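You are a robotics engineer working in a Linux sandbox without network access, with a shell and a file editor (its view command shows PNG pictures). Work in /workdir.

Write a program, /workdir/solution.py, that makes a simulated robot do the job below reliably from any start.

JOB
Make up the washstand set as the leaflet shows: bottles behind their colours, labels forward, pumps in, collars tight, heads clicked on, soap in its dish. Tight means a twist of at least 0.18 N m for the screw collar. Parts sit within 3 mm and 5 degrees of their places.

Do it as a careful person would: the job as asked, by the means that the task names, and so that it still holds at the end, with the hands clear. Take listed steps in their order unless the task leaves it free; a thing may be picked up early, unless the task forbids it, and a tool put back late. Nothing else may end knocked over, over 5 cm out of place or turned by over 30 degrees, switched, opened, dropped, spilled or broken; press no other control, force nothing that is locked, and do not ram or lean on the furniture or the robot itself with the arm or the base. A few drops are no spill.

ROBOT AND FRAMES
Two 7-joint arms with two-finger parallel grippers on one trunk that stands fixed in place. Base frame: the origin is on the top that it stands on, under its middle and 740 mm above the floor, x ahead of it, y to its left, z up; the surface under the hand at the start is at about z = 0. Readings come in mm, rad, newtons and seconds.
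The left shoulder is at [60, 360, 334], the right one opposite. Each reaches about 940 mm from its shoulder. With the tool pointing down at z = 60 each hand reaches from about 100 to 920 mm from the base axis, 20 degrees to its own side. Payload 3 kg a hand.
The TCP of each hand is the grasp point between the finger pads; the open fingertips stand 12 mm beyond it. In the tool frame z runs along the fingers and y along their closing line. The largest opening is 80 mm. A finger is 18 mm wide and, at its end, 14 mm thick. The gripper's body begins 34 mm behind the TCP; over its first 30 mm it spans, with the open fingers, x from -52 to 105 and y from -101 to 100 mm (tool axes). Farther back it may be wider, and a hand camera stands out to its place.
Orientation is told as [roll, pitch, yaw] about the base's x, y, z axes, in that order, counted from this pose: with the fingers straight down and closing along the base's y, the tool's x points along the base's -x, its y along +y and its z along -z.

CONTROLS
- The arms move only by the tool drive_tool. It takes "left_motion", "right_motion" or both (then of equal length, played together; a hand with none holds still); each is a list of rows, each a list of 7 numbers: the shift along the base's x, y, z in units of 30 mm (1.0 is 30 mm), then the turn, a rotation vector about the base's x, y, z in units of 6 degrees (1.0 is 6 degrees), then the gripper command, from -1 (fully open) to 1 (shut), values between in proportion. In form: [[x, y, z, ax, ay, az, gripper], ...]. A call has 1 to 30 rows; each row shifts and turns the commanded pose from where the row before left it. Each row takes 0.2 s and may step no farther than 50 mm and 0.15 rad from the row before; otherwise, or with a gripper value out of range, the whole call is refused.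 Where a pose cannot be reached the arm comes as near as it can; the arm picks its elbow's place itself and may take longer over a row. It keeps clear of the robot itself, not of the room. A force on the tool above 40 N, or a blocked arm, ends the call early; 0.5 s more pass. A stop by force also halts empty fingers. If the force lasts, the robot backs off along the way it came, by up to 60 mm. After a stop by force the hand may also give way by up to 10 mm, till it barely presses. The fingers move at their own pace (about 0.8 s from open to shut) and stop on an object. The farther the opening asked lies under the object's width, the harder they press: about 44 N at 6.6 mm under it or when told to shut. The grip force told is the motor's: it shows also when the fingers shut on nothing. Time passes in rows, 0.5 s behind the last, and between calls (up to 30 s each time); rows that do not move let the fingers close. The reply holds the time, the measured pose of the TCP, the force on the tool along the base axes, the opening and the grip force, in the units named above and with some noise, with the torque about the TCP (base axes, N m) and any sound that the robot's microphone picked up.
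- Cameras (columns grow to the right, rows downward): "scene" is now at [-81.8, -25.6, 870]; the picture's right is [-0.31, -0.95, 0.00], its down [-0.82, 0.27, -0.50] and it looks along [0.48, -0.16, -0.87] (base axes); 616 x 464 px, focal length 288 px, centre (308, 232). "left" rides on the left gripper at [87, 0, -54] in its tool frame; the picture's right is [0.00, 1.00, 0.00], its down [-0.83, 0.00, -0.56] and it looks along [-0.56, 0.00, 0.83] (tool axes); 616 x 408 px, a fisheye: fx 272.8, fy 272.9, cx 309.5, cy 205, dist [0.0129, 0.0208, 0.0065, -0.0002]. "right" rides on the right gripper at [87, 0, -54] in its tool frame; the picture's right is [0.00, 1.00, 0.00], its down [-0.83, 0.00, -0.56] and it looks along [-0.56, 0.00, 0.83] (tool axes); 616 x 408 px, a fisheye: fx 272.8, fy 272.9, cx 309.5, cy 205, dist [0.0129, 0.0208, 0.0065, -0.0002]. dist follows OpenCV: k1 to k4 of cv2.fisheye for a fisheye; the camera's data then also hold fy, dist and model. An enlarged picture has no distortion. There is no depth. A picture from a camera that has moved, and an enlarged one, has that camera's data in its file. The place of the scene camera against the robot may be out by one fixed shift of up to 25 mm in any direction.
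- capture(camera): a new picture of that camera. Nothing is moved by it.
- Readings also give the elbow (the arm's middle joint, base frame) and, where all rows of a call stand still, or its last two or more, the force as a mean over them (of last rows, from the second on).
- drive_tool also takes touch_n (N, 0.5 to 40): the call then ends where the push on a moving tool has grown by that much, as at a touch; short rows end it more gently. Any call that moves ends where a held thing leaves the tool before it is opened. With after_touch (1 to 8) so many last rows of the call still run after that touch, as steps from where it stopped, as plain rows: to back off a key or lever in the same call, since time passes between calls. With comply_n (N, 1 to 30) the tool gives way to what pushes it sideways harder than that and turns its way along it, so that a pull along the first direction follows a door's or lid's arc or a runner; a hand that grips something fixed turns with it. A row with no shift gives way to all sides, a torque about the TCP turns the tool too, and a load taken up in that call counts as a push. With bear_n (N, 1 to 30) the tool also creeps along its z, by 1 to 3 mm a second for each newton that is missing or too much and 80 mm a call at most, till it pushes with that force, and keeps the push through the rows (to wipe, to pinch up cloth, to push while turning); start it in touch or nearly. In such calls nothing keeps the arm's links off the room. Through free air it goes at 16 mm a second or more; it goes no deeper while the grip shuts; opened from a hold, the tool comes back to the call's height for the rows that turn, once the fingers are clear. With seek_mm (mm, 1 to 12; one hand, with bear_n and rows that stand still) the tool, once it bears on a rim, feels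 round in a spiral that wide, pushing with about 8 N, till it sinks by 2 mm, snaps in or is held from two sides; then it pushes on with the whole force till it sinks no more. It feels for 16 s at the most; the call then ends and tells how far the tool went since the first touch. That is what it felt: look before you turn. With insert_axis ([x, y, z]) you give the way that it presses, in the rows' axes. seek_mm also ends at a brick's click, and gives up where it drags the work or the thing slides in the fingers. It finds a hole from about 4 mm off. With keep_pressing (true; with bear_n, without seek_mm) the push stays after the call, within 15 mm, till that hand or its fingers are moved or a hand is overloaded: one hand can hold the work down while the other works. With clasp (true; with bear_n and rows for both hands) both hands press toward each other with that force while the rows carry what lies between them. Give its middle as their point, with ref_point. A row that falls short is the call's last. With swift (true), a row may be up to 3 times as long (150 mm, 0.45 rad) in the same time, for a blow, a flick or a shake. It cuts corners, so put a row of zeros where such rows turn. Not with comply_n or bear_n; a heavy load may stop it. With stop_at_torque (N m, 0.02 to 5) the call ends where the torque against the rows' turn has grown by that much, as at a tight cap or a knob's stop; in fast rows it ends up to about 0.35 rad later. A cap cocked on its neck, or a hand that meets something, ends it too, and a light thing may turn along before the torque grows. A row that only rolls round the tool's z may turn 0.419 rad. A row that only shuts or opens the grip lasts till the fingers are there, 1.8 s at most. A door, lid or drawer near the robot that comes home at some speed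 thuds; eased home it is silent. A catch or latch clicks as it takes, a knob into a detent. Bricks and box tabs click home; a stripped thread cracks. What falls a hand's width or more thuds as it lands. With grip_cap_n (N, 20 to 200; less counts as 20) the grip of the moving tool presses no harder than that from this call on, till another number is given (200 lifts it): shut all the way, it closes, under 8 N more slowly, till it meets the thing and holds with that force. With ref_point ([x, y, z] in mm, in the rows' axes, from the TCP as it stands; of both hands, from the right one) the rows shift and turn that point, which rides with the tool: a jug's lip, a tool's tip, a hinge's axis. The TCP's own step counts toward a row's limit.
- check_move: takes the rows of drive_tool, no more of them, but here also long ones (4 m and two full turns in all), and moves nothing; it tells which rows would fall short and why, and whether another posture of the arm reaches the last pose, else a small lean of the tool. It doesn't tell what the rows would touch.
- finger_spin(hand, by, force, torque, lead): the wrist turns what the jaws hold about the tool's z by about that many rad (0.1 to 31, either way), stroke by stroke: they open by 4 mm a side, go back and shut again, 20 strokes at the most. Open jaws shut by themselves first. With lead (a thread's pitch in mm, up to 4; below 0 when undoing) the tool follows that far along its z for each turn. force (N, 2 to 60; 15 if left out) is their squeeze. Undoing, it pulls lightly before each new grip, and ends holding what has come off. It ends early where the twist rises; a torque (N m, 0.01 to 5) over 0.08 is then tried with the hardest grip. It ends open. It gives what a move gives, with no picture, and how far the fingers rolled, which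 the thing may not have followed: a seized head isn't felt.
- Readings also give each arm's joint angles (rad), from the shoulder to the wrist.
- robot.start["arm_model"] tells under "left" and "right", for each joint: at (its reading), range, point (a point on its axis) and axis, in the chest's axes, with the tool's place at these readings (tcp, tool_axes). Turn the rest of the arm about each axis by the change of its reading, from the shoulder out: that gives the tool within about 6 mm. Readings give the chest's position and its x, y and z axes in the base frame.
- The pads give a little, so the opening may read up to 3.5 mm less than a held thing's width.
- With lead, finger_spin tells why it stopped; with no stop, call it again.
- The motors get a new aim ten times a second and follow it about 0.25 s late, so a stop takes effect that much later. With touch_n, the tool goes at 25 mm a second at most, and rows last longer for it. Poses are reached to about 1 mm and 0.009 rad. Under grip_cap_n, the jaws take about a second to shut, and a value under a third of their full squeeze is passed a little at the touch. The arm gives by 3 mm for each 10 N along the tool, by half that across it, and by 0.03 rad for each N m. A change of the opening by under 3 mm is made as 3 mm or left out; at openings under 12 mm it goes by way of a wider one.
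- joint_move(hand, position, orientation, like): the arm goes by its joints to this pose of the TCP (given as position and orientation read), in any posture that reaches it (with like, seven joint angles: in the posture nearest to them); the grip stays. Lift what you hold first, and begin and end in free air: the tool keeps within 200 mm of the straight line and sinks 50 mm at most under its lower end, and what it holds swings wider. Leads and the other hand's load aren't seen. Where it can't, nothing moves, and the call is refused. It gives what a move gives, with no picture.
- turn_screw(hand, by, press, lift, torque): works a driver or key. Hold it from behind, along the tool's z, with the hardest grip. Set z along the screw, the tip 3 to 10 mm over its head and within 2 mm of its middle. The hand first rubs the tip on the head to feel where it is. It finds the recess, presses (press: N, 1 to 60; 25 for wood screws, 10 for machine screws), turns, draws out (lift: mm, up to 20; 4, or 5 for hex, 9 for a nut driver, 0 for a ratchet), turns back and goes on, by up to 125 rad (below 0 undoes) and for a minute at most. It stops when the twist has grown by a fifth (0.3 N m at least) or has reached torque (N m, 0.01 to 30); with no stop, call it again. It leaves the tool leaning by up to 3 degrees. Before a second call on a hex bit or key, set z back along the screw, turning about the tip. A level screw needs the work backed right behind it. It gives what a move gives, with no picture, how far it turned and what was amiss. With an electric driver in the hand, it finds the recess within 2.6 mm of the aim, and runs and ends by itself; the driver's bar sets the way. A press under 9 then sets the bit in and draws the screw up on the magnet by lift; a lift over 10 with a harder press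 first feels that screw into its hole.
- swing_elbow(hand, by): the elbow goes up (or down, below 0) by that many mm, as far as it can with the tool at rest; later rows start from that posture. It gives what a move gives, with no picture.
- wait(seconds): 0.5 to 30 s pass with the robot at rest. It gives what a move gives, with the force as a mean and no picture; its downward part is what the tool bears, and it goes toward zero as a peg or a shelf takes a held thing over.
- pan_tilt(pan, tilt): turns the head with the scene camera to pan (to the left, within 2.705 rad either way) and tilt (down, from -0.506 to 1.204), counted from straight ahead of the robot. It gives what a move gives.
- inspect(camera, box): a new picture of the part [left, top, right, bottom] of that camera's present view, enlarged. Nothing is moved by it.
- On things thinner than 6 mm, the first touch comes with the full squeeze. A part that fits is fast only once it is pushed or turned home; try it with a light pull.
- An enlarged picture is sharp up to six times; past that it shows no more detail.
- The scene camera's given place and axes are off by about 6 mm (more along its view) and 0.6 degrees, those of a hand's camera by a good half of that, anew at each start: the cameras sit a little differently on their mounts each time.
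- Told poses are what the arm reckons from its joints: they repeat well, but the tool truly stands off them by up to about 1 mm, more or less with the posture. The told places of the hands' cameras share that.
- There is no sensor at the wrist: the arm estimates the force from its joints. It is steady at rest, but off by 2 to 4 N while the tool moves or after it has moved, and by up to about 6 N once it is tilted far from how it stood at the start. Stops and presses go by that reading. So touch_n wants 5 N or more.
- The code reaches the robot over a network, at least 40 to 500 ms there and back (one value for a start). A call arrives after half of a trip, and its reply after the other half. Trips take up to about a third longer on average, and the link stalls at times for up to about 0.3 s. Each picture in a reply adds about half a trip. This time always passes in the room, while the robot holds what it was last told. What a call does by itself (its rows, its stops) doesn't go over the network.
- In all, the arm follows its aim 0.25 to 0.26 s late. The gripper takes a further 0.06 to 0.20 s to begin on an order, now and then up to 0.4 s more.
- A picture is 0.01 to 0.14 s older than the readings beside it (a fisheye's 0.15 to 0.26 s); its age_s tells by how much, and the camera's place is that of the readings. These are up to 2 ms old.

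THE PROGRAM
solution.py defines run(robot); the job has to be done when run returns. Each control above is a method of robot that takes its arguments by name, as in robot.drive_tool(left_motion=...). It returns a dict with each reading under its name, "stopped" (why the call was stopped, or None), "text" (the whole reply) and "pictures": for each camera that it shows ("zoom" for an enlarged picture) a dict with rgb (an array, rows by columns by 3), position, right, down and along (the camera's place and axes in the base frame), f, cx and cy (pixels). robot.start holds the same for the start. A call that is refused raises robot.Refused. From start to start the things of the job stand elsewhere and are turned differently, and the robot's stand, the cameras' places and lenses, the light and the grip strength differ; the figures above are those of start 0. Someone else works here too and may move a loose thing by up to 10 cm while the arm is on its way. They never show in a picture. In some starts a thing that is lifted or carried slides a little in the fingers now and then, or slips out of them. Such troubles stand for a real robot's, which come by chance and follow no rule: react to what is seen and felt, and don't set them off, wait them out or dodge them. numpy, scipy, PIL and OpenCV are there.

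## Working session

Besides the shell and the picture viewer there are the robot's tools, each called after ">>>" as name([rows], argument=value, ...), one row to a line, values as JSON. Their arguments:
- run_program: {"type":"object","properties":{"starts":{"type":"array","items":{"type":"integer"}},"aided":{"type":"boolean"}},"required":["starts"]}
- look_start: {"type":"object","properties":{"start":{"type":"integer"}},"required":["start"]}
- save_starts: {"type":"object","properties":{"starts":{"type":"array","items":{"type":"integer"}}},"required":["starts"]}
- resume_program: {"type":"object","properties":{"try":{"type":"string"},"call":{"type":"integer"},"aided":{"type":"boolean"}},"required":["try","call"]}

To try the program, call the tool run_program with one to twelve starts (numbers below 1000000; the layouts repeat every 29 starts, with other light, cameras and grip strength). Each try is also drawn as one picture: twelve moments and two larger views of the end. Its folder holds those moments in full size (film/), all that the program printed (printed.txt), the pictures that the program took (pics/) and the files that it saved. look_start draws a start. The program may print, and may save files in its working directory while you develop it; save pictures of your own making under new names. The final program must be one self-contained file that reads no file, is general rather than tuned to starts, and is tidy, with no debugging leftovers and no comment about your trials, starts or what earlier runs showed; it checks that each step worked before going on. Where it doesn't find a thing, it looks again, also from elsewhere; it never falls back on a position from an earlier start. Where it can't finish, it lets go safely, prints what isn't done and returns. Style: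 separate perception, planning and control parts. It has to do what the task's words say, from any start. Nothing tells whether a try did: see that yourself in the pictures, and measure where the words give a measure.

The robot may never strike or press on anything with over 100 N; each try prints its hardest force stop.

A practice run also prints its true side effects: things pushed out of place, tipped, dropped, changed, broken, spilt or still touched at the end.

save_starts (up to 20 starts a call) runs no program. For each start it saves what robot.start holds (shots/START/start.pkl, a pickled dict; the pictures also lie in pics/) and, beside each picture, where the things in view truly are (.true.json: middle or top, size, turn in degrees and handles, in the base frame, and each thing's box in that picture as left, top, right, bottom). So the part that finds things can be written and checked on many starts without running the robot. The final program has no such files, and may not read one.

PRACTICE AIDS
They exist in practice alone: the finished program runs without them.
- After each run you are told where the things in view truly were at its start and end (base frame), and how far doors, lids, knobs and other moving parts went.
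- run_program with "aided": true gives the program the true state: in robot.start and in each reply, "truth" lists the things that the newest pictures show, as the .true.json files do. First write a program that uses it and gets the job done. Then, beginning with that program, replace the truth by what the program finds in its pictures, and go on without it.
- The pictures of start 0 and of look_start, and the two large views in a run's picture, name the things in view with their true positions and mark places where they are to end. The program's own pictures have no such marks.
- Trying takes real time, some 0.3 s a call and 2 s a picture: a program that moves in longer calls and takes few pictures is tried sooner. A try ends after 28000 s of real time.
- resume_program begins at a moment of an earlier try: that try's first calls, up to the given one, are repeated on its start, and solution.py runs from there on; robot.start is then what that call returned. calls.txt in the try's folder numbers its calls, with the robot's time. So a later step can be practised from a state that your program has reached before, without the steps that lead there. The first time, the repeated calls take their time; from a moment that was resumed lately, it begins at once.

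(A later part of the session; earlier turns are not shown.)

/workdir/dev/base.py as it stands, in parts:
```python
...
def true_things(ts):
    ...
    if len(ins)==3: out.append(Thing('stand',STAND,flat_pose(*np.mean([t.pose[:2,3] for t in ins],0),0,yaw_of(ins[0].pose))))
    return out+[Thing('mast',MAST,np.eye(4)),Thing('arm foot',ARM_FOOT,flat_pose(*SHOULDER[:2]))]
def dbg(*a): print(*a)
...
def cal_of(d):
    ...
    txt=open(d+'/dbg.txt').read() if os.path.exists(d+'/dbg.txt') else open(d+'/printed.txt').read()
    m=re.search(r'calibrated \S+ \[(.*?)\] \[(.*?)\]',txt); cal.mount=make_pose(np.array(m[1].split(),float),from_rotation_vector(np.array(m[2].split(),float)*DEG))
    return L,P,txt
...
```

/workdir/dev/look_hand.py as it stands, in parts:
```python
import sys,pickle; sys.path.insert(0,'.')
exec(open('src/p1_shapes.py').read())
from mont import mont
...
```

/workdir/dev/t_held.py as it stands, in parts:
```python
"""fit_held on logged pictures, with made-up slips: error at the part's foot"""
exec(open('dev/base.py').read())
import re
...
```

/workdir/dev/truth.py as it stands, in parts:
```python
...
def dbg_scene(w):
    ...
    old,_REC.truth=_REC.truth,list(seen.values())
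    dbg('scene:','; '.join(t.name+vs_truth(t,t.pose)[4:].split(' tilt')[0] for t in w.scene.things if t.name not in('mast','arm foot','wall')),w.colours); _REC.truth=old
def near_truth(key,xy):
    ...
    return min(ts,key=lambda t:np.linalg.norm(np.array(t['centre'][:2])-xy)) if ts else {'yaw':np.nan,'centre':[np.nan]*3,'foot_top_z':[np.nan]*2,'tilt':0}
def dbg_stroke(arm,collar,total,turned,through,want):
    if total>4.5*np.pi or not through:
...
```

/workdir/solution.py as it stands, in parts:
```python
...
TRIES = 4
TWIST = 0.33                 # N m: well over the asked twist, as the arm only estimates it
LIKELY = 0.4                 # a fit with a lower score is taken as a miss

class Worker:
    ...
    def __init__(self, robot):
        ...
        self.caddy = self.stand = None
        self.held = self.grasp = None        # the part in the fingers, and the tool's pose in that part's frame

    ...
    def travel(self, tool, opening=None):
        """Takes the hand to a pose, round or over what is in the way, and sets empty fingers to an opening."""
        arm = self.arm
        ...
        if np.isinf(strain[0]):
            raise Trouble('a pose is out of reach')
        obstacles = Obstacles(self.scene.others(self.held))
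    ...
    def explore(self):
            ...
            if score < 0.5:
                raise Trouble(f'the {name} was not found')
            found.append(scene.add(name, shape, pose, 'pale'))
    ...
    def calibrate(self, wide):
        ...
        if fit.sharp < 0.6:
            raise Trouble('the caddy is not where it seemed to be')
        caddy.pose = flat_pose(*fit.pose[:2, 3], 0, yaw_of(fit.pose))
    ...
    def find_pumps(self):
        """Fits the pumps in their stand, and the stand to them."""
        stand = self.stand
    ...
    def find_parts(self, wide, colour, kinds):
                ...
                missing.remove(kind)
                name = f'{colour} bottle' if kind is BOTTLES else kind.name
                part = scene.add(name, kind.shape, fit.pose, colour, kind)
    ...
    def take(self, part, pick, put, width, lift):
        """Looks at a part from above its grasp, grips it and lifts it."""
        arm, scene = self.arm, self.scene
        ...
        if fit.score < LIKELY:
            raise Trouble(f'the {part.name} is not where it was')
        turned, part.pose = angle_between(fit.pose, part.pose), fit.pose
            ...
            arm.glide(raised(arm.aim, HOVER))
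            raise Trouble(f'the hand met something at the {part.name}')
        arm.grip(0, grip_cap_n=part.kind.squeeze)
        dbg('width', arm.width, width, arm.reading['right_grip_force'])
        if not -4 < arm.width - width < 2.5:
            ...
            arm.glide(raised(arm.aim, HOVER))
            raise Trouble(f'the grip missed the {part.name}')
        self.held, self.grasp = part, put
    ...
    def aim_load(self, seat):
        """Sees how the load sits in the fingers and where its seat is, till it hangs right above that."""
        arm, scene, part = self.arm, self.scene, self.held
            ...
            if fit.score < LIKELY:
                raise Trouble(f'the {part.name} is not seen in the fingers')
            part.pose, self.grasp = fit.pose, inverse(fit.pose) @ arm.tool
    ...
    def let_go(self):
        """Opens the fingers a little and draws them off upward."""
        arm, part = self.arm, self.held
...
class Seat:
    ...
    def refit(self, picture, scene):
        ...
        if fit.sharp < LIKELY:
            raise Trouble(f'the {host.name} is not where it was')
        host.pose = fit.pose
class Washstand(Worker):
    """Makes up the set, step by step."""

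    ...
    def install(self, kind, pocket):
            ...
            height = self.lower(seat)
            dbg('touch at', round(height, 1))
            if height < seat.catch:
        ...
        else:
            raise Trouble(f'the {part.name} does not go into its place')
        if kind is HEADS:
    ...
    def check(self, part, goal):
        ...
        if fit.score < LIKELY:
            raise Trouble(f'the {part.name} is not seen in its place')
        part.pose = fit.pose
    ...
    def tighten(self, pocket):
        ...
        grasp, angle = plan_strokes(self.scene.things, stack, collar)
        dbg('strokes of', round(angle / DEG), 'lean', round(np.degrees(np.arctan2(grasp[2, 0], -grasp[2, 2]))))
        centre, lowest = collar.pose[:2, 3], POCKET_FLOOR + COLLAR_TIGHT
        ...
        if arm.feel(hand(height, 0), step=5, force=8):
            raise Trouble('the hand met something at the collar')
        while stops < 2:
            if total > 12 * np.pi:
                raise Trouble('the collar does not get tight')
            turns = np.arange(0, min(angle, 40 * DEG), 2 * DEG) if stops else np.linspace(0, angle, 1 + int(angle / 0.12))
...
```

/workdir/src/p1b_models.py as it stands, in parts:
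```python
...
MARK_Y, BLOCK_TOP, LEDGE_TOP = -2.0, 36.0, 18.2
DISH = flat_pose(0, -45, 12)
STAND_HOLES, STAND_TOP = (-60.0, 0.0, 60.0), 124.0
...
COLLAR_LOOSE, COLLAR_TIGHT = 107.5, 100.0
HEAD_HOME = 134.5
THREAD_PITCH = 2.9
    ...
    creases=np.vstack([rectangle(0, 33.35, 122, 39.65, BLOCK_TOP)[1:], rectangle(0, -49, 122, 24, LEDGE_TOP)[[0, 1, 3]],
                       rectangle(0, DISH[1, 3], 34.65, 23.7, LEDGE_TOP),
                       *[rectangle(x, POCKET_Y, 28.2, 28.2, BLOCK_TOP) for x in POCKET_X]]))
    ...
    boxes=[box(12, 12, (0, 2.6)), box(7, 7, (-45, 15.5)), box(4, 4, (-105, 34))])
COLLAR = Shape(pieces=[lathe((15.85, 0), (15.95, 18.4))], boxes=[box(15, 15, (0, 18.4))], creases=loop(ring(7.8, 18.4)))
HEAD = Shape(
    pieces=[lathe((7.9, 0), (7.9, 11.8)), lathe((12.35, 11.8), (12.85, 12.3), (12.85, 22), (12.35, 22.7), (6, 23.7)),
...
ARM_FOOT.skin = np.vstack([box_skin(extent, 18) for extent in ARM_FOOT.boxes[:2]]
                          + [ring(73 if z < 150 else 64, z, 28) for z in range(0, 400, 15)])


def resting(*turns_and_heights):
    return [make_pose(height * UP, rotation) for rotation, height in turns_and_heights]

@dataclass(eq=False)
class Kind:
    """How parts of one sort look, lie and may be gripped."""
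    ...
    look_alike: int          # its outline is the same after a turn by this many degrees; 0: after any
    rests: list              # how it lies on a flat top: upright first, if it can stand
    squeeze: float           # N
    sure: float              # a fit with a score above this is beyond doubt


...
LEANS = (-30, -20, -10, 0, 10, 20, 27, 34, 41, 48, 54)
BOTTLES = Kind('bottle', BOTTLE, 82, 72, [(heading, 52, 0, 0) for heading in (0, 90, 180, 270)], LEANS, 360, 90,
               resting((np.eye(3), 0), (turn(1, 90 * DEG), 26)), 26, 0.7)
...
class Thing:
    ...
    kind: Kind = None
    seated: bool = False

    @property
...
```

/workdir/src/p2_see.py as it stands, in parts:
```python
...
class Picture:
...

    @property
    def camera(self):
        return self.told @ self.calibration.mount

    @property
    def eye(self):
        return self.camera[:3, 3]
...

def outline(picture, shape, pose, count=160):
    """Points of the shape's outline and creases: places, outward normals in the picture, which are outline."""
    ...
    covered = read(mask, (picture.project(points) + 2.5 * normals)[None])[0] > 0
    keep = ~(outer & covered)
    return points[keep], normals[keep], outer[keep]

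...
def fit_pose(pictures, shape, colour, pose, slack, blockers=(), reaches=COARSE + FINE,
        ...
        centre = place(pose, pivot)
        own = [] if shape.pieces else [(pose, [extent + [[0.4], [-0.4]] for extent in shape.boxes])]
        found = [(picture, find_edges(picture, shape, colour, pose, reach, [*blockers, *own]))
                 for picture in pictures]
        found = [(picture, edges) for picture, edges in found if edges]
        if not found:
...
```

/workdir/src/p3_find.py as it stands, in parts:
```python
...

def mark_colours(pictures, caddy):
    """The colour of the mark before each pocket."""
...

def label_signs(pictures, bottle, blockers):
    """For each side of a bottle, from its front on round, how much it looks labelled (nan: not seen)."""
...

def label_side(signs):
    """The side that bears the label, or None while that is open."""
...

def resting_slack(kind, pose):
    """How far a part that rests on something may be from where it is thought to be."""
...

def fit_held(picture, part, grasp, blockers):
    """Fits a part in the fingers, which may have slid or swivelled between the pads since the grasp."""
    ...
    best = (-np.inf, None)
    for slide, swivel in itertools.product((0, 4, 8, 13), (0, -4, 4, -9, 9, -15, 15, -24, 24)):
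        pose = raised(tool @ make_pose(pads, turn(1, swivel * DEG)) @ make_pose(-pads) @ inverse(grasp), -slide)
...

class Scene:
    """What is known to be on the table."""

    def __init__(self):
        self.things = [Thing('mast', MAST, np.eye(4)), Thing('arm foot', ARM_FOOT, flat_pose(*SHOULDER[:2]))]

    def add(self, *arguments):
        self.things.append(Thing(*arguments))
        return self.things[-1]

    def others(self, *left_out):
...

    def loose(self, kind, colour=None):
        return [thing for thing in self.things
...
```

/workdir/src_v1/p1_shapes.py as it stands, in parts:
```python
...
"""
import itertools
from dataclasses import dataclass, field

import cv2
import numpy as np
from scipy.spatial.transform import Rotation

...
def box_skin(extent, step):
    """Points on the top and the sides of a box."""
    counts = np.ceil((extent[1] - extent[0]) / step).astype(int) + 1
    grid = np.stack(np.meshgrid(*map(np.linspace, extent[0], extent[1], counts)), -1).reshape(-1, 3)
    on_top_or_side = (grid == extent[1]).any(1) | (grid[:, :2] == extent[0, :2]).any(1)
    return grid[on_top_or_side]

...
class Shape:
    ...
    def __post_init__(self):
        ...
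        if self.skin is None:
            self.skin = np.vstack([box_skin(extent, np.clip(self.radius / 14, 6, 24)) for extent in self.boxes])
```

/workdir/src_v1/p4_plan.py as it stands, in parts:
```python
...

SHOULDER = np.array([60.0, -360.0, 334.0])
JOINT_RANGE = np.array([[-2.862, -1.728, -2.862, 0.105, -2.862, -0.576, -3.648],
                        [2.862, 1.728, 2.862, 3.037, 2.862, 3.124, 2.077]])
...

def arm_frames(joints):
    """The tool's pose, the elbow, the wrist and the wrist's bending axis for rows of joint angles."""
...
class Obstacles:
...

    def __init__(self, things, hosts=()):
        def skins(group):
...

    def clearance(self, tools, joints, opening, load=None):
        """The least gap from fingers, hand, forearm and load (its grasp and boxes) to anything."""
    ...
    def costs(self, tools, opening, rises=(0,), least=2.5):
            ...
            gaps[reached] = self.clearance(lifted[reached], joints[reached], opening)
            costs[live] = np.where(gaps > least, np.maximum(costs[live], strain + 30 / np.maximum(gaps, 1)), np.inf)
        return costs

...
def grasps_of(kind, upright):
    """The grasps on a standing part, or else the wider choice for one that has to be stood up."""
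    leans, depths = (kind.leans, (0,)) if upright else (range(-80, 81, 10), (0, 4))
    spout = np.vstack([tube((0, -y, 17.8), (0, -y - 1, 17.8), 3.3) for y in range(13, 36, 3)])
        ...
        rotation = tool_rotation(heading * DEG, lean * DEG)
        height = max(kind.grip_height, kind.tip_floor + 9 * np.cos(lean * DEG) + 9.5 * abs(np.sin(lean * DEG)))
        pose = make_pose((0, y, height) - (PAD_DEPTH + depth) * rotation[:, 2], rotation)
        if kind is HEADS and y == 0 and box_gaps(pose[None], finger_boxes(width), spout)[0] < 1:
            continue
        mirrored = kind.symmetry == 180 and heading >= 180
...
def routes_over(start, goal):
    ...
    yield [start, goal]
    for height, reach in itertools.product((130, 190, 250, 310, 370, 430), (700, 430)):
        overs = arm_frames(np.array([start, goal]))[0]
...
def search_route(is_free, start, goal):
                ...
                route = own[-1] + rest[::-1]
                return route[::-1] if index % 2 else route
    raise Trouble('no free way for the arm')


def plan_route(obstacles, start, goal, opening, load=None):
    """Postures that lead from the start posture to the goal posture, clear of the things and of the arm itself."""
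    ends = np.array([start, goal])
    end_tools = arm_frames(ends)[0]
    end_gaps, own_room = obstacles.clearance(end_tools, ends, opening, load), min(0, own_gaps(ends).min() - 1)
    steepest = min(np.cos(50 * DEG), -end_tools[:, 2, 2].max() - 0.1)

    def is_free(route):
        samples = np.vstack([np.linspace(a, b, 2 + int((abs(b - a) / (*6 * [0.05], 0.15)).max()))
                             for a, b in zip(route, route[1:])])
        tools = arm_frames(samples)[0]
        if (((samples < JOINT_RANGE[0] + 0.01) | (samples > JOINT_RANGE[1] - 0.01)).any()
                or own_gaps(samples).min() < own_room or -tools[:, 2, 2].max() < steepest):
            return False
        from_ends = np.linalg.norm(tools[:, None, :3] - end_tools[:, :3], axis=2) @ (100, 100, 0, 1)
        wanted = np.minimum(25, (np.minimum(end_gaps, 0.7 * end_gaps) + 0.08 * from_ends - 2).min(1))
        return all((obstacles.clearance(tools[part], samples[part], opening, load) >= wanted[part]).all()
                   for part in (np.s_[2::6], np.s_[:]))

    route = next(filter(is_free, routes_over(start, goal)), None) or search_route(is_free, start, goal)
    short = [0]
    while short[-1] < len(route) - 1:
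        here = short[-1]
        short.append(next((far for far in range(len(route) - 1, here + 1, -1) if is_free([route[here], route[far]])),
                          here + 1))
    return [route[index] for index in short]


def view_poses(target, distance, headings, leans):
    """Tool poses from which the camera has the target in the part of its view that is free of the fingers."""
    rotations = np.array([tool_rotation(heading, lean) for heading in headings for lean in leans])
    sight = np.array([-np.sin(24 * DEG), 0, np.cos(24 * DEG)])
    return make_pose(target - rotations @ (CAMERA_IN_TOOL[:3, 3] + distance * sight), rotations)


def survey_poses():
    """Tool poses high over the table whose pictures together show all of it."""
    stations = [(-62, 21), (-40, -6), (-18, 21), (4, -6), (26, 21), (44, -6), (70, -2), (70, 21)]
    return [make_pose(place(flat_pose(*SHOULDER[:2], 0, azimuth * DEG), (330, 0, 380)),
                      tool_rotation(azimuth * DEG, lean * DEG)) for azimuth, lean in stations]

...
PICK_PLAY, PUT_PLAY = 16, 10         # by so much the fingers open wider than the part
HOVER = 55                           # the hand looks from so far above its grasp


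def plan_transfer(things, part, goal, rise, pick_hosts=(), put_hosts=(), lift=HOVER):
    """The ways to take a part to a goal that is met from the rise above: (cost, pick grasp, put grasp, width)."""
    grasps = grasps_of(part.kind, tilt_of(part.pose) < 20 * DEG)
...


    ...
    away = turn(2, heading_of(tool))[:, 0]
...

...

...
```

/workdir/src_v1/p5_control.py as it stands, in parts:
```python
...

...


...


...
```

```bash
cd /workdir && python3 - <<'E'
def edit(p,*pairs):
    s=open(p).read()
    for a,b in pairs:
        if isinstance(a,tuple): i=s.index(a[0]); j=s.index(a[1],i) if a[1] else len(s); s=s[:i]+b+s[j:]
        else: assert s.count(a)==1,(p,a,s.count(a)); s=s.replace(a,b)
    open(p,'w').write(s)
open('dev/ed.py','w').write('''def edit(p,*pairs):
    s=open(p).read()
    for a,b in pairs:
        if isinstance(a,tuple): i=s.index(a[0]); j=s.index(a[1],i) if a[1] else len(s); s=s[:i]+b+s[j:]
        else: assert s.count(a)==1,(p,a,s.count(a)); s=s.replace(a,b)
    open(p,'w').write(s)
''')
edit('src/p1_shapes.py',
("""            self.skin = np.vstack([box_skin(extent, np.clip(self.radius / 14, 6, 24)) for extent in self.boxes])""",
"""            self.skin = np.vstack([box_skin(extent, np.clip(self.radius / 14, 6, 24)) for extent in self.boxes])

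    def resting(self, down):
        \"\"\"The pose in which the shape lies on the table with this direction of its own pointing down.\"\"\"
        rotation = Rotation.align_vectors([-UP], [down])[0].as_matrix()
        return make_pose(-(np.vstack(self.pieces) @ rotation[2]).min() * UP, rotation)"""),
('''    """Points on the top and the sides of a box."""''','''    """Points on the faces of a box."""'''),
("""    on_top_or_side = (grid == extent[1]).any(1) | (grid[:, :2] == extent[0, :2]).any(1)
    return grid[on_top_or_side]""","""    return grid[(grid[:, None] == extent).any((1, 2))]"""))
edit('src/p1b_models.py',
("COLLAR = Shape(pieces=[lathe((15.85, 0), (15.95, 18.4))], boxes=[box(15, 15, (0, 18.4))], creases=loop(ring(7.8, 18.4)))",
"""COLLAR = Shape(pieces=[lathe((15.85, 0), (15.95, 18.4))], boxes=[box(15, 15, (0, 18.4))],
               creases=np.vstack([loop(ring(7.8, 18.4)), loop(ring(13.3, 0))]))"""),
(("def resting(","@dataclass(eq=False)\nclass Kind"),""),
("""for z in range(0, 400, 15)])

""","""for z in range(0, 400, 15)])
PARKED_HAND = Shape([], [box(125, 125, (-20, 300))])

"""),
("    rests: list              # how it lies on a flat top: upright first, if it can stand","    downs: list              # the directions of it that can point down when it rests, the usual one first"),
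("    sure: float              # a fit with a score above this is beyond doubt\n","    lift: float              # it is taken up straight by so many mm\n"),
(("BOTTLES = Kind(","@dataclass(eq=False)\nclass Thing"),'''HOVER = 55                   # the hand looks from so far above its grasp
BOTTLES = Kind('bottle', BOTTLE, 82, 72, [(heading, 52, 0, 0) for heading in (0, 90, 180, 270)], LEANS, 360, 90,
               [-UP, (1, 0, 0)], 26, HOVER)
INSERTS = Kind('pump', INSERT, 13.5, 4.2, [(heading, 14, 0, 0) for heading in ALL_ROUND], LEANS[:-1], 0, 0,
               [(1, 0, -0.09)], 24, 120)
COLLARS = Kind('collar', COLLAR, 15, 3.5, [(heading, 32, 0, 0) for heading in ALL_ROUND], LEANS, 0, 0,
               [-UP, (1, 0, 0), UP], 22, HOVER)
HEADS = Kind('head', HEAD, 17, 3.5,
             [(side + off, 25.4, 0, (off / 25) ** 2) for side in (90, 270) for off in range(-36, 37, 12)]
             + [(side, 49, -11.7, 8) for side in (0, 180)], LEANS, 360, 360,
             [-UP, UP] + [(side * x, -0.28, z) for side in (-1, 1) for x, z in ((0.96, 0), (0.88, -0.37))], 28, HOVER)
SOAPS = Kind('soap', SOAP, 20, 11,
             [(side, 62, y, abs(y) / 4) for side in (90, 270) for y in (-8, -4, 0, 4, 8)]
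             + [(side, 40, 0, 0) for side in (0, 180)], (-25, -15, -6, -3) + LEANS, 180, 180, [-UP, (0, 1, 0)], 20, HOVER)


'''),
("    seated: bool = False\n","""    seated: bool = False     # it is in its place in the set
    fast: bool = False       # it is screwed tight or clicked on
    front_known: bool = True
"""),
("""    @property
    def screen(self):""","""    @property
    def upright(self):
        return tilt_of(self.pose) < 20 * DEG

    @property
    def screen(self):"""))
edit('src/p2_see.py',
("""    keep = ~(outer & covered)
""","""    body = pose, [extent + [[0.4], [-0.4]] for extent in shape.boxes]
    keep = ~np.where(outer, covered, blocked(picture.eye, points, [body]))
"""),
(("        own = [] if shape.pieces","        found = [(picture, edges) for"),"""        found = [(picture, find_edges(picture, shape, colour, pose, reach, blockers)) for picture in pictures]
"""),
("def outline(picture, shape, pose, count=160):","def outline(picture, shape, pose, count=180):"))
edit('src/p3_find.py',
("def mark_colours(","""def find_bare_table(pictures, things):
    \"\"\"Places amid the things where nothing but the table's wood is seen for some way around.\"\"\"
    wood = plan_views(pictures, ('wood',), 0, [thing.screen for thing in things])[0]
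    amid = np.zeros(wood.shape, np.uint8)
    cells = np.array([(thing.pose[:2, 3] - TABLE[0, 0]) / CELL for thing in things], np.int32)
    cv2.fillConvexPoly(amid, cv2.convexHull(cells[:, ::-1].copy()), 1)
    bare = cv2.erode(cv2.blur(wood, (5, 5)), np.ones((17, 17))) * amid
    return TABLE[::4, ::4][bare[::4, ::4] > 0.5]


def is_there(pictures, part):
    \"\"\"Whether wide pictures show a part's colour at its place, or don't show that place at all.\"\"\"
    bulk = place(part.pose, part.shape.bulk)[None]
    readings = [max(picture.likeness(shade, bulk)[0] for shade in SHADES.get(part.colour, [part.colour]))
                for picture in pictures if picture.shows(bulk)[0]]
    return not readings or np.mean(readings) > 0.4


def mark_colours("""),
(("def label_signs(","def label_side("),'''def side_patch(bottle, side, heights=(42, 60)):
    """Points on a side of a bottle, counted from its front on round, and the way that this side faces."""
    pose = bottle.pose @ flat_pose(0, 0, 0, side * np.pi / 2)
    points = sheet((-15, -26, heights[0]), np.array((30, 0, 0)), np.ptp(heights) * UP, (4, 4))
    return place(pose, points), -pose[:3, 1]


def label_signs(pictures, bottle, blockers):
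    """For each side of a bottle, how much it looks labelled (nan: not seen)."""
    signs = np.full(4, np.nan)
    for side in range(4):
        (label, normal), (plain, _), readings = side_patch(bottle, side), side_patch(bottle, side, (80, 84)), []
        for picture in pictures:
            facing, shown = unit(picture.eye - label.mean(0)) @ normal, picture.shows(label, blockers)
            body = picture.likeness(bottle.colour, plain).mean()
            if facing > 0.2 and shown.mean() > 0.5 and body > 0.6:
                readings.append((body - picture.likeness(bottle.colour, label[shown]).mean(), facing))
        if readings:
            values, weights = zip(*readings)
            signs[side] = np.average(values, weights=weights)
    return signs


'''),
(("def resting_slack(","def fit_held("),'''def resting_slack(kind, pose, height=1.0):
    """How far a part that rests on something may be from where it is thought to be."""
    if abs(pose[2, 2]) < 0.9999:
        return 20, 20, max(height, 3), 0.1, 0.1, 0.4
    return 20, 20, height, 0.003, 0.003, 0.3 if kind.look_alike else 1e-4


def identify(picture, kinds, colour, spot, blockers):
    """The kind and the fit that best explain what is seen at a spot. The usual ways to rest are tried first."""
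    def fitted(kind, pose, reaches):
        slack = resting_slack(kind, pose, 0.3 if kind is BOTTLES else 3)
        return kind, fit_pose([picture], kind.shape, colour, pose, slack, blockers, reaches)

    def guesses(kind, down):
        rest, sight = kind.shape.resting(down), spot - picture.eye
        for angle in np.arange(0, (kind.look_alike or 1) if abs(down[2]) == 1 else 360, 30) * DEG:
            pose = flat_pose(0, 0, 4 * (kind is HEADS), angle) @ rest
            bulk = place(pose, kind.shape.bulk)
            yield shifted(pose, spot + sight * (bulk[2] - spot[2]) / sight[2] - bulk)

    best = (None, Fit(None))
    for choice in (np.s_[:1], np.s_[1:]):
        tries = [fitted(kind, pose, COARSE[:4]) for kind in kinds for down in kind.downs[choice]
                 for pose in guesses(kind, down)]
        tries.sort(key=lambda pair: -pair[1].contrast)
        best = max([best] + [fitted(kind, fit.pose, COARSE[3:] + FINE) for kind, fit in tries[:6]],
                   key=lambda pair: pair[1].score)
        if best[1].score > 0.75 and best[1].sharp > 0.85:
            break
    return best


'''),
("itertools.product((0, 4, 8, 13), (0, -4, 4, -9, 9, -15, 15, -24, 24))","itertools.product((0, 4, 8, 13, 20), (0, -4, 4, -9, 9, -15, 15, -24, 24))"),
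(("class Scene:","    def add("),'''class Scene:
    """What is known to be on the table."""

    def __init__(self):
        self.things = [Thing('mast', MAST, np.eye(4))]
        self.things += [Thing('arm foot', ARM_FOOT, flat_pose(*foot[:2])) for foot in (SHOULDER, LEFT_SHOULDER)]
        self.bare = None         # places on the table where a part can be put down
        self.barred = []         # tool poses that have let the arm down

'''))
edit('src/p4_plan.py',
("SHOULDER = np.array([60.0, -360.0, 334.0])\n","SHOULDER, LEFT_SHOULDER = np.array([[60.0, -360.0, 334.0], [60.0, 360.0, 334.0]])\n"),
(("    def __init__(self, things, hosts=()):","    def clearance("),'''    def __init__(self, scene, without=None, hosts=()):
        def skins(group):
            return np.vstack([place(thing.pose, thing.shape.skin) for thing in group])
        self.all, self.foreign = skins(scene.others(without)), skins(scene.others(without, *hosts))
        self.tall = self.all[(self.all[:, 2] > 90) & (radius_of(self.all) > 110)]
        self.barred = scene.barred

'''),
("""            costs[live] = np.where(gaps > least, np.maximum(costs[live], strain + 30 / np.maximum(gaps, 1)), np.inf)
""","""            for tool in self.barred:
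                strain += 15 * ramp(distances(lifted, tool), 110, 30)
            costs[live] = np.where(gaps > least, np.maximum(costs[live], strain + 30 / np.maximum(gaps, 1)), np.inf)
"""),
("def arm_frames(",'''def distances(tools, tool):
    """How far tool poses are from one pose, in mm; a turn counts by what it does to the hand's ends."""
    return np.linalg.norm((tools - tool)[..., :3, :], axis=-2) @ (100, 100, 0, 1)


def arm_frames('''),
("(range(-80, 81, 10), (0, 4))","(range(-140, 141, 10), (0, 4))"),
("""        height = max(kind.grip_height, kind.tip_floor + 9 * np.cos(lean * DEG) + 9.5 * abs(np.sin(lean * DEG)))
""","""        height = max(kind.grip_height, kind.tip_floor + 9 * np.cos(lean * DEG) + 9.5 * abs(np.sin(lean * DEG)))
        if abs(lean) > 90:       # from beneath, on a part that is upside down
            height = kind.shape.bounds[1, 2] - 11 + 9 * np.cos(lean * DEG) * -1 - 6
"""),
("itertools.product((130, 190, 250, 310, 370, 430), (700, 430))","itertools.product((155, 225, 265, 315, 370, 430), (700, 430))"),
("""                return route[::-1] if index % 2 else route
    raise Trouble('no free way for the arm')
""","""                return route[::-1] if index % 2 else route
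    return None
"""),
(("def plan_route(","def view_poses("),'''def plan_route(obstacles, start, goal, opening, load=None):
    """Postures that lead from the start posture to the goal posture, clear of the things and of the arm itself.

    If it can, the route passes over the height of a bottle, since a bottle may not be where it was seen.
    """
    ends = np.array([start, goal])
    end_tools = arm_frames(ends)[0]
    end_gaps, own_room = obstacles.clearance(end_tools, ends, opening, load), min(0, own_gaps(ends).min() - 1)
    steepest = min(np.cos(50 * DEG), -end_tools[:, 2, 2].max() - 0.1)
    lowest = table_gaps(end_tools @ inverse(load[0]), load[1]) if load else end_tools[:, 2, 3] - 12
    hang = (end_tools[:, 2, 3] - lowest).max()

    def is_free(route):
        samples = np.vstack([np.linspace(a, b, 2 + int((abs(b - a) / (*6 * [0.05], 0.15)).max()))
                             for a, b in zip(route, route[1:])])
        tools = arm_frames(samples)[0]
        under_way = np.linalg.norm(tools[:, None, :2, 3] - end_tools[:, :2, 3], axis=2).min(1) > 40
        if (((samples < JOINT_RANGE[0] + 0.01) | (samples > JOINT_RANGE[1] - 0.01)).any()
                or own_gaps(samples).min() < own_room or -tools[:, 2, 2].max() < steepest
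                or (tools[under_way, 2, 3] - hang < floor).any()):
            return False
        wanted = np.minimum(end_gaps, 0.7 * end_gaps) + margin / 300 * distances(tools[:, None], end_tools) - 2
        wanted = np.minimum(margin, wanted.min(1))
        return all((obstacles.clearance(tools[part], samples[part], opening, load) >= wanted[part]).all()
                   for part in (np.s_[2::6], np.s_[:]))

    for floor, margin in ((NECK_TOP + 12, 25), (0, 25), (0, 9)):
        route = next(filter(is_free, routes_over(start, goal)), None)
        if route is None and not floor:
            route = search_route(is_free, start, goal)
        if route:
            short = [0]
            while short[-1] < len(route) - 1:
                here = short[-1]
                skips = (far for far in range(len(route) - 1, here + 1, -1) if is_free([route[here], route[far]]))
                short.append(next(skips, here + 1))
            return [route[index] for index in short]
    raise Trouble('there is no free way for the arm')


'''),
(("def survey_poses(","def peep_pose("),'''def survey_poses(variant):
    """Tool poses high over the table whose pictures together show all of it. Each variant has its own."""
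    stations = [(-62, 21), (-40, -6), (-18, 21), (4, -6), (26, 21), (44, -6), (70, -2), (70, 21)]
    aside, reach, height = [(0, 330, 380), (-10, 390, 370), (8, 360, 340)][variant % 3]
    return [make_pose(place(flat_pose(*SHOULDER[:2], 0, (azimuth + aside) * DEG), (reach, 0, height)),
                      tool_rotation((azimuth + aside) * DEG, lean * DEG)) for azimuth, lean in stations]


def plan_view(scene, joints, points, distance=230, heading=None, leans=(-10, 5, 20, 35), lowest=175, normals=None):
    """A tool pose near the present posture with a clear view of the points, about from the heading if given.

    Points that have normals are only seen from the side that they face.
    """
    headings = np.arange(0, 360, 30) * DEG if heading is None else heading + np.arange(-45, 46, 15) * DEG
    obstacles, screens, best = Obstacles(scene), scene.screens(), (np.inf, None)
    for farther in (0, 60, 130):
        tools = view_poses(points.mean(0), distance + farther, headings, np.array(leans) * DEG)
        costs = obstacles.costs(tools, 80, least=18) + np.where(tools[:, 2, 3] < lowest, np.inf, farther / 15)
        costs += 0.5 * np.linalg.norm(postures(tools)[0] - joints, axis=1)
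        if heading is not None:
            costs += 4 * abs(wrap(heading_of(tools) - heading))
        for cost, tool in zip(costs[costs < best[0]], tools[costs < best[0]]):
            eye = place(tool, CAMERA_IN_TOOL[:3, 3])
            unseen = blocked(eye, points + 0.1 * (eye - points), screens)
            if normals is not None:
                unseen |= (unit(eye - points) * normals).sum(1) < 0.3
            if unseen.mean() < 0.85 and cost + 30 * unseen.mean() < best[0]:
                best = (cost + 30 * unseen.mean(), tool)
    if best[1] is None:
        raise Trouble('there is no place to look from')
    return best[1]


PICK_PLAY, PUT_PLAY = 16, 10         # by so much the fingers open wider than the part


@dataclass
class Transfer:
    """A way to take a part: the tool in the part's frame when it grips, and as it counts from then on."""
    cost: float
    part: Thing
    pick: np.ndarray
    put: np.ndarray
    width: float


def pick_costs(scene, part, grasps, hosts):
    hosts = [part] + [host for host in hosts if np.linalg.norm((host.middle - part.middle)[:2]) < host.shape.radius]
    return grasp_costs(Obstacles(scene, hosts=hosts), grasps, part.pose, PICK_PLAY, {0, HOVER, part.kind.lift})


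def plan_transfers(scene, part, seat):
    """The ways to take a part straight to its seat, one for each family of grasps."""
    grasps = grasps_of(part.kind, part.upright)
    picks = pick_costs(scene, part, grasps, seat.hosts + seat.sources)
    puts = grasp_costs(Obstacles(scene, part, seat.hosts), grasps, seat.goal(), PUT_PLAY, {0, HOVER, seat.rise},
                       np.isin(grasps.families, grasps.families[np.isfinite(picks)]))
    return [Transfer(cost, part, grasps.poses[pick], grasps.poses[put], grasps.widths[pick])
            for cost, pick, put in best_pairs(grasps, picks, puts)]


def open_places(scene, part, count=5):
    """A few bare places on the table that are easy to reach and far from the other things."""
    things = Obstacles(scene, part).all
    room = cKDTree(things[things[:, 2] < 300, :2]).query(scene.bare)[0]
    merits = (np.minimum(room, 120) - 0.15 * abs(radius_of(scene.bare) - 450)
              - 0.03 * np.linalg.norm(scene.bare - part.pose[:2, 3], axis=1))
    chosen = []
    for index in np.argsort(-merits):
        if room[index] > 50 and all(np.linalg.norm(scene.bare[index] - other) > 60 for other in chosen):
            chosen.append(scene.bare[index])
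    return chosen[:count]


def plan_aside(scene, part, grasp, width):
    """A pose in the open in which a part that is held by this grasp can be let go, upright if that can be."""
    obstacles, places = Obstacles(scene, part), open_places(scene, part)
    beneath = unit(grasp[:3, 2] * (1, 1, 0))
    for down in (-UP, beneath):
        if places and down @ grasp[:3, 2] > 0.4:
            rest = part.shape.resting(down)
            goals = np.array([flat_pose(*spot, 0, yaw * DEG) @ rest for spot in places for yaw in ALL_ROUND[::2]])
            costs = obstacles.costs(goals @ grasp, min(80, width + PUT_PLAY), (0, HOVER))
            costs += np.repeat(np.arange(len(places)), len(goals) // len(places))
            if np.isfinite(costs.min()):
                return goals[costs.argmin()]
    return None


def plan_rescue(scene, part, hosts):
    """A way to take a part that can't go straight to its seat, such that it can be put down in the open."""
    grasps = grasps_of(part.kind, part.upright)
    leans = np.arccos(-grasps.poses[:, 2, 2]) / DEG
    costs = pick_costs(scene, part, grasps, hosts) + grasps.costs + np.maximum(leans - 40, 0) / 4
    for index in np.argsort(costs)[:min(12, np.isfinite(costs).sum())]:
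        if plan_aside(scene, part, grasps.poses[index], grasps.widths[index]) is not None:
            return Transfer(costs[index], part, grasps.poses[index], grasps.poses[index], grasps.widths[index])
    raise Trouble(f'the {part.name} cannot be gripped where it is')


'''),
("def plan_strokes(things, stack, collar):","def plan_strokes(scene, stack, collar):"),
("grasps_of(COLLARS, True), Obstacles(things, stack)","grasps_of(COLLARS, True), Obstacles(scene, hosts=stack)"),
("def plan_push(things, stack, top):","def plan_push(scene, stack, top):"),
("Obstacles(things, stack).costs(np.array(tools), 0","Obstacles(scene, hosts=stack).costs(np.array(tools), 0"),
("'no room to turn the collar'","'there is no room to turn the collar'"),("'no room to push the head'","'there is no room to push the head'"),
)
edit('src/p4_plan.py',("            height = kind.shape.bounds[1, 2] - 11 + 9 * np.cos(lean * DEG) * -1 - 6\n","            height = kind.shape.bounds[1, 2] - 1.5 + 9 * np.cos(lean * DEG) - 9.5 * abs(np.sin(lean * DEG))\n"))
edit('src/p1_shapes.py',("from scipy.spatial.transform import Rotation","from scipy.spatial import cKDTree\nfrom scipy.spatial.transform import Rotation"))
edit('src/p5_control.py',
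("LEFT_SHOULDER = SHOULDER * (1, -1, 1)\n\n\n",""),
('''    """Lifts the left hand straight up, then draws it in high above the work."""''','''    """Lifts the left hand straight up, then draws it in high above the work. Tells where it ends."""'''),
("""    robot.drive_tool(left_motion=rows_between(start, lifted, 35, 80) + rows_between(lifted, parked, 35, 80))
""","""    rows = rows_between(start, lifted, 35, 80) + rows_between(lifted, parked, 35, 80)
    for first in range(0, len(rows), 30):
        reply = robot.drive_tool(left_motion=rows[first:first + 30])
    return make_pose(reply['left_position'])
"""),
(("    def swing(","    def follow("),'''    def swing(self, joints):
        """Goes by the joints to a posture. If the robot finds no way for that, the tool is led along the same path."""
        path = arm_frames(np.linspace(self.joints, joints, 7))[0][1:]
        goal = path[-1]
        orientation = Rotation.from_matrix(goal[:3, :3] @ TOOL_DOWN).as_euler('xyz')
        try:
            stopped = self.call('joint_move', hand='right', position=goal[:3, 3].tolist(),
                                orientation=orientation.tolist(), like=joints.tolist())['stopped']
        except Trouble:
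            stopped = not self.trace(list(path), step=20)
        self.aim = goal
        if stopped or distances(self.tool, goal) > 12:
            self.aim = self.tool
            raise Trouble(f'the arm did not get through: {stopped or "it fell short"}')

'''),
("""        if np.linalg.norm(self.tool[:3, 3] - goal[:3, 3]) > 4 or angle_between(self.tool, goal) > 3 * DEG:
            raise""","""        if distances(self.tool, goal) > 12:
            self.aim = self.tool
            raise"""),
)
E
cat > src/p6_job.py <<'E'


# ======================================================================================
# The job
# ======================================================================================

TRIES = 4                    # of one step, before all is looked over anew
MISHAPS = 12                 # so often the work is taken up again
TWIST = 0.33                 # N m: well over the asked twist, as the arm only estimates it
LIKELY = 0.4                 # a fit with a lower score is taken as a miss


class Scout:
    """Moves the camera about and finds the things."""

    def __init__(self, robot):
        self.calibration = Calibration()
        self.arm = Arm(robot, self.calibration)
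        self.scene = Scene()
        self.scene.add('left hand', PARKED_HAND, park_left_arm(robot))
        self.caddy = self.stand = self.colours = None
        self.held = self.grasp = None        # the part in the fingers, and the tool's pose in that part's frame
        self.sweeps = 0

    @property
    def load(self):
        return self.held and (self.grasp, self.held.shape.boxes)

    def travel(self, tool, opening=None):
        """Takes the hand to a pose, round or over what is in the way, and sets empty fingers to an opening."""
        arm = self.arm
        joints, strain = postures(tool[None])
        try:
            if np.isinf(strain[0]):
                raise Trouble('a pose is out of reach')
            arm.follow(plan_route(Obstacles(self.scene, self.held), arm.joints, joints[0], arm.width, self.load))
        except Trouble:
            self.scene.barred.append(tool)
            raise
        if opening is not None and opening != arm.opening:
            arm.grip(opening)

    def look_at(self, points, margin, **wishes):
        self.travel(plan_view(self.scene, self.arm.joints, points, **wishes), 80)
        return self.arm.zoom(points, margin)

    def sweep(self):
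        """Wide pictures of the whole table, each time from other places."""
        pictures, tools = [], survey_poses(self.sweeps)
        self.sweeps += 1
        for tool in np.array(tools)[np.isfinite(Obstacles(self.scene).costs(np.array(tools), 80, least=15))]:
            with suppress(Trouble):
                self.travel(tool, 80)
                pictures.append(self.arm.capture())
        if len(pictures) < 3:
            raise Trouble('the table cannot be looked over')
        return pictures

    def survey(self):
        """Looks over the table, forgets what is no longer in its place and searches for what is missing."""
        scene, first = self.scene, self.colours is None
        wide = self.sweep()
        if first:
            self.find_fixtures(wide)
        else:
            self.follow_caddy(wide)
            scene.things = [thing for thing in scene.things
                            if not thing.kind or thing.seated or is_there(wide, thing)]
        if scene.count(INSERTS) < 3:
            with suppress(Trouble):
                self.find_pumps()
        for colour in BOTTLE_COLOURS:
            self.find_parts(wide, colour, {BOTTLES: 1})
        self.find_parts(wide, 'pink', {SOAPS: 1})
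        self.find_parts(wide, 'black', {COLLARS: 3, HEADS: 3})
        self.find_parts(wide, 'pale', {INSERTS: 3})
        if scene.bare is None:
            scene.bare = find_bare_table(wide, [thing for thing in scene.things if thing.kind or thing.colour])
        dbg_scene(self)

    def find_fixtures(self, wide):
        """Finds the leaflet, the caddy and the stand, calibrates the camera and reads the caddy's colours."""
        scene = self.scene
        self.calibration.wood = wood_tints(wide)
        scene.things = [thing for thing in scene.things if not thing.colour]
        found = []
        for name, shape, find in (('leaflet', LEAFLET, find_leaflet), ('caddy', CADDY, find_caddy),
                                  ('stand', STAND, find_stand)):
            score, pose = find(wide, scene.screens())
            dbg(name, round(score, 2))
            if score < 0.5:
                raise Trouble(f'the {name} was not found')
            found.append(scene.add(name, shape, pose, 'pale'))
        leaflet, self.caddy, self.stand = found
        wall = scene.add('wall', WALL, leaflet.pose, 'pale')
        close = self.measure_caddy(wide, mount_slack=(4, 4, 4, 0.008, 0.008, 0.008))
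        leaflet.pose = wall.pose = fit_pose(wide, LEAFLET, 'pale', leaflet.pose, ON_TABLE,
                                            scene.screens(leaflet, wall), COARSE[2:] + FINE[:2]).pose
        self.colours = mark_colours(close, self.caddy)

    def measure_caddy(self, wide, mount_slack=None):
        """Looks at the caddy from all sides and fits its pose, with the camera's mount if that is given slack."""
        caddy, close = self.caddy, []
        for side in (170, 80, -10, -100):
            with suppress(Trouble):
                close.append(self.look_at(caddy.corners, 0, distance=250, leans=(0, 12),
                                          heading=azimuth_of(caddy.middle) + side * DEG))
        fit = fit_pose(close + wide, CADDY, 'pale', caddy.pose, (30, 30, 0.3, 0.002, 0.002, 0.3),
                       self.scene.screens(caddy), COARSE[1:] + FINE, mount_slack=mount_slack)
        dbg('calibrated', fit.sharp, self.calibration.mount[:3, 3], rotation_vector(self.calibration.mount[:3, :3]) / DEG)
        if fit.sharp < 0.6 or len(close) < 2:
            raise Trouble('the caddy is not where it seemed to be')
        self.shift_caddy(flat_pose(*fit.pose[:2, 3], 0, yaw_of(fit.pose)))
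        return close

    def shift_caddy(self, pose):
        """Notes a new pose for the caddy and for all that sits in it."""
        move = pose @ inverse(self.caddy.pose)
        for thing in self.scene.things:
            if thing.seated or thing is self.caddy:
                thing.pose = move @ thing.pose

    def follow_caddy(self, wide):
        """Makes sure that the caddy is still in its place, or else finds it again."""
        caddy, scene = self.caddy, self.scene
        fit = fit_pose(wide, CADDY, 'pale', caddy.pose, ON_TABLE, scene.screens(caddy), COARSE[2:] + FINE[:2])
        dbg('caddy again', round(fit.sharp, 2), round(distances(fit.pose, caddy.pose), 1))
        if fit.sharp < 0.5:
            score, pose = find_caddy(wide, scene.screens(caddy, *(thing for thing in scene.things if thing.kind)))
            if score < 0.3:
                raise Trouble('the caddy was not found')
            self.shift_caddy(pose)
        if fit.sharp < 0.5 or distances(fit.pose, caddy.pose) > 7:
            self.measure_caddy(wide)

    def find_pumps(self):
        """Fits the pumps in their stand, and the stand to them."""
        scene, stand = self.scene, self.stand
        holes = [stand.pose @ flat_pose(x, 0, STAND_TOP) for x in STAND_HOLES]
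        picture = self.look_at(np.array([hole[:3, 3] + 15 * UP for hole in holes]), 35, lowest=220)
        scene.things = scene.others(*(pump for pump in scene.loose(INSERTS) if pump.upright))
        fits = [fit_pose([picture], INSERT, 'pale', hole, resting_slack(INSERTS, hole, 0.3), scene.screens())
                for hole in holes]
        dbg('pumps', [round(float(fit.score), 2) for fit in fits])
        pumps = [scene.add('pump', INSERT, fit.pose, 'pale', INSERTS) for fit in fits if fit.score > 0.55]
        if len(pumps) == 3:
            row = np.array([pump.pose[:2, 3] for pump in pumps])
            stand.pose = flat_pose(*row.mean(0), 0, np.arctan2(*(row[2] - row[0])[::-1]))

    def find_parts(self, wide, colour, counts):
        """Takes a close look at each spot of a colour in the wide pictures, till there are so many of each kind."""
        scene = self.scene

        def missing():
            return [kind for kind, count in counts.items() if scene.count(kind, colour) < count]
        if not missing():
            return
        height, radius = (60, 28) if BOTTLES in counts else (17, 24 if SOAPS in counts else 16)
        spots = [(strength, spot) for strength, spot in find_spots(wide, colour, height, radius, scene.fixed())
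                 if not scene.part_at(spot)]
        for strength, spot in spots[:sum(count - scene.count(kind, colour) for kind, count in counts.items()) + 3]:
            if not missing() or scene.part_at(spot):
                continue
            try:
                picture = self.look_at(spot + box_corners(box(radius, radius, height)), 70 if INSERTS in counts else 35)
            except Trouble:
                continue
            nearer = [point for _, point in find_spots([picture], colour, height, radius, scene.things)
                      if np.linalg.norm(point - spot) < 1.5 * radius]
            kind, fit = identify(picture, counts, colour, (nearer + [spot])[0], scene.screens())
            dbg('spot', colour, round(strength, 2), spot, nearer[:1], kind and kind.name, round(fit.score, 2), round(fit.sharp, 2), round(fit.seen, 2), kind and round(tilt_of(fit.pose) / DEG))
            if fit.score > 0.55 and fit.seen > 0.4 and kind in missing():
                part = scene.add(f'{colour} bottle' if kind is BOTTLES else kind.name, kind.shape, fit.pose, colour, kind)
                if kind is BOTTLES:
                    self.find_label(part, [picture])

    def look_at_sides(self, bottles, sides):
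        patches = [side_patch(bottle, side) for bottle in bottles for side in sides]
        points = np.vstack([points[::5] for points, _ in patches])
        normals = np.repeat([normal for _, normal in patches], len(points) // len(patches), 0)
        return self.look_at(points, 60, distance=240, leans=(-25, -12, 0, 50), normals=normals)

    def find_label(self, bottle, pictures):
        """Looks round a standing bottle till its label is found, and makes that side the front of its frame."""
        bottle.front_known = False
        with suppress(Trouble):
            while bottle.upright:
                signs = label_signs(pictures, bottle, self.scene.screens(bottle))
                side = label_side(signs)
                dbg('label', signs, side)
                if side is not None:
                    bottle.pose, bottle.front_known = bottle.pose @ flat_pose(0, 0, 0, side * np.pi / 2), True
                if side is not None or len(pictures) > TRIES:
                    return
                open_sides = np.flatnonzero(~(signs < 0.25))
                pictures.append(self.look_at_sides([bottle], open_sides if len(open_sides) else range(4)))


@dataclass
class Seat:
    """Where a part goes: a place in the frame of its host, met from straight above."""
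    host: Thing
    position: np.ndarray
    facing: Thing                # the thing that gives the direction
    rise: float                  # the part hangs clear this far above its goal
    catch: float                 # a part that stops higher than this above the goal has missed it
    marks: np.ndarray            # points of the host that the camera needs to see
    hosts: list                  # the things that the fingers work close to
    sources: list                # the things that may hold the part beforehand

    def goal(self):
        return flat_pose(*place(self.host.pose, self.position), yaw_of(self.facing.pose))

    def landmarks(self):
        return place(self.host.pose, self.marks)

    def refit(self, picture, scene):
        host = self.host
        slack = (3, 3, 0.3, 0.003, 0.003, 1e-4 if host.shape is INSERT else 0.02)
        fit = fit_pose([picture], host.shape, host.colour, host.pose, slack, scene.screens(host), COARSE[3:] + FINE)
        dbg('host', host.name, 'score', round(fit.score, 2), 'sharp', round(fit.sharp, 2), 'seen', round(fit.seen, 2), 'moved', (fit.pose - host.pose)[:3, 3], vs_truth(host, fit.pose))
        if fit.sharp < 0.55:
            raise Trouble(f'the {host.name} is not where it was')
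        host.pose = fit.pose


class Worker(Scout):
    """Takes parts up and puts them down."""

    def forget(self, part):
        self.scene.things = self.scene.others(part)

    def take(self, plan):
        """Looks at a part from above its grasp, grips it and lifts it."""
        arm, scene, part = self.arm, self.scene, plan.part
        self.travel(raised(part.pose @ plan.pick, HOVER), min(80, plan.width + PICK_PLAY))
        fit = fit_pose([arm.zoom(part.corners, 15)], part.shape, part.colour, part.pose,
                       resting_slack(part.kind, part.pose), scene.screens(part), COARSE[1:] + FINE)
        dbg('take', part.name, 'score', round(fit.score, 2), 'sharp', round(fit.sharp, 2), 'seen', round(fit.seen, 2), 'moved', round(distances(fit.pose, part.pose), 1), vs_truth(part, fit.pose))
        if (fit.score < LIKELY or fit.sharp < 0.6 or angle_between(fit.pose, part.pose) > 12 * DEG
                or np.linalg.norm(place(fit.pose, part.shape.middle) - part.middle) > 8):
            self.forget(part)
            raise Trouble(f'the {part.name} is not where it was')
        part.pose = fit.pose
        tool = part.pose @ plan.pick
        arm.settle(raised(tool, HOVER))
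        if arm.feel(raised(arm.aim, -HOVER), step=5, force=8) and arm.tool[2, 3] > tool[2, 3] + 2:
            scene.barred.append(tool)
            raise Trouble(f'the hand met something at the {part.name}')
        arm.grip(0, grip_cap_n=part.kind.squeeze)
        dbg('width', arm.width, plan.width, arm.reading['right_grip_force'])
        if not -4 < arm.width - plan.width < 2.5:
            self.forget(part)
            raise Trouble(f'the grip missed the {part.name}')
        self.held, self.grasp = part, plan.put
        arm.trace([raised(arm.aim, 16)], step=4)
        arm.glide(raised(arm.aim, part.kind.lift - 16), step=12)

    def see_load(self, also=()):
        """Sees how the load sits in the fingers, in a picture that shows some more points too."""
        arm, part = self.arm, self.held
        part.pose = arm.tool @ inverse(self.grasp)
        picture = arm.zoom(np.vstack([part.corners, *also]), 8)
        fit = fit_held(picture, part, self.grasp, self.scene.screens(part))
        dbg('held', part.name, 'score', round(fit.score, 2), 'sharp', round(fit.sharp, 2), 'seen', round(fit.seen, 2), 'slip', (inverse(part.pose) @ fit.pose)[:3, 3], round(angle_between(fit.pose, part.pose) / DEG, 1), vs_truth(part, fit.pose))
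        if fit.score < LIKELY or arm.width < 3:
            raise Trouble(f'the {part.name} is not seen in the fingers')
        part.pose, self.grasp = fit.pose, inverse(fit.pose) @ arm.tool
        return picture

    def bring(self, tool):
        """Takes the loaded hand to a pose; straight there if that is near."""
        if distances(self.arm.tool, tool) > 90:
            self.travel(tool)
        else:
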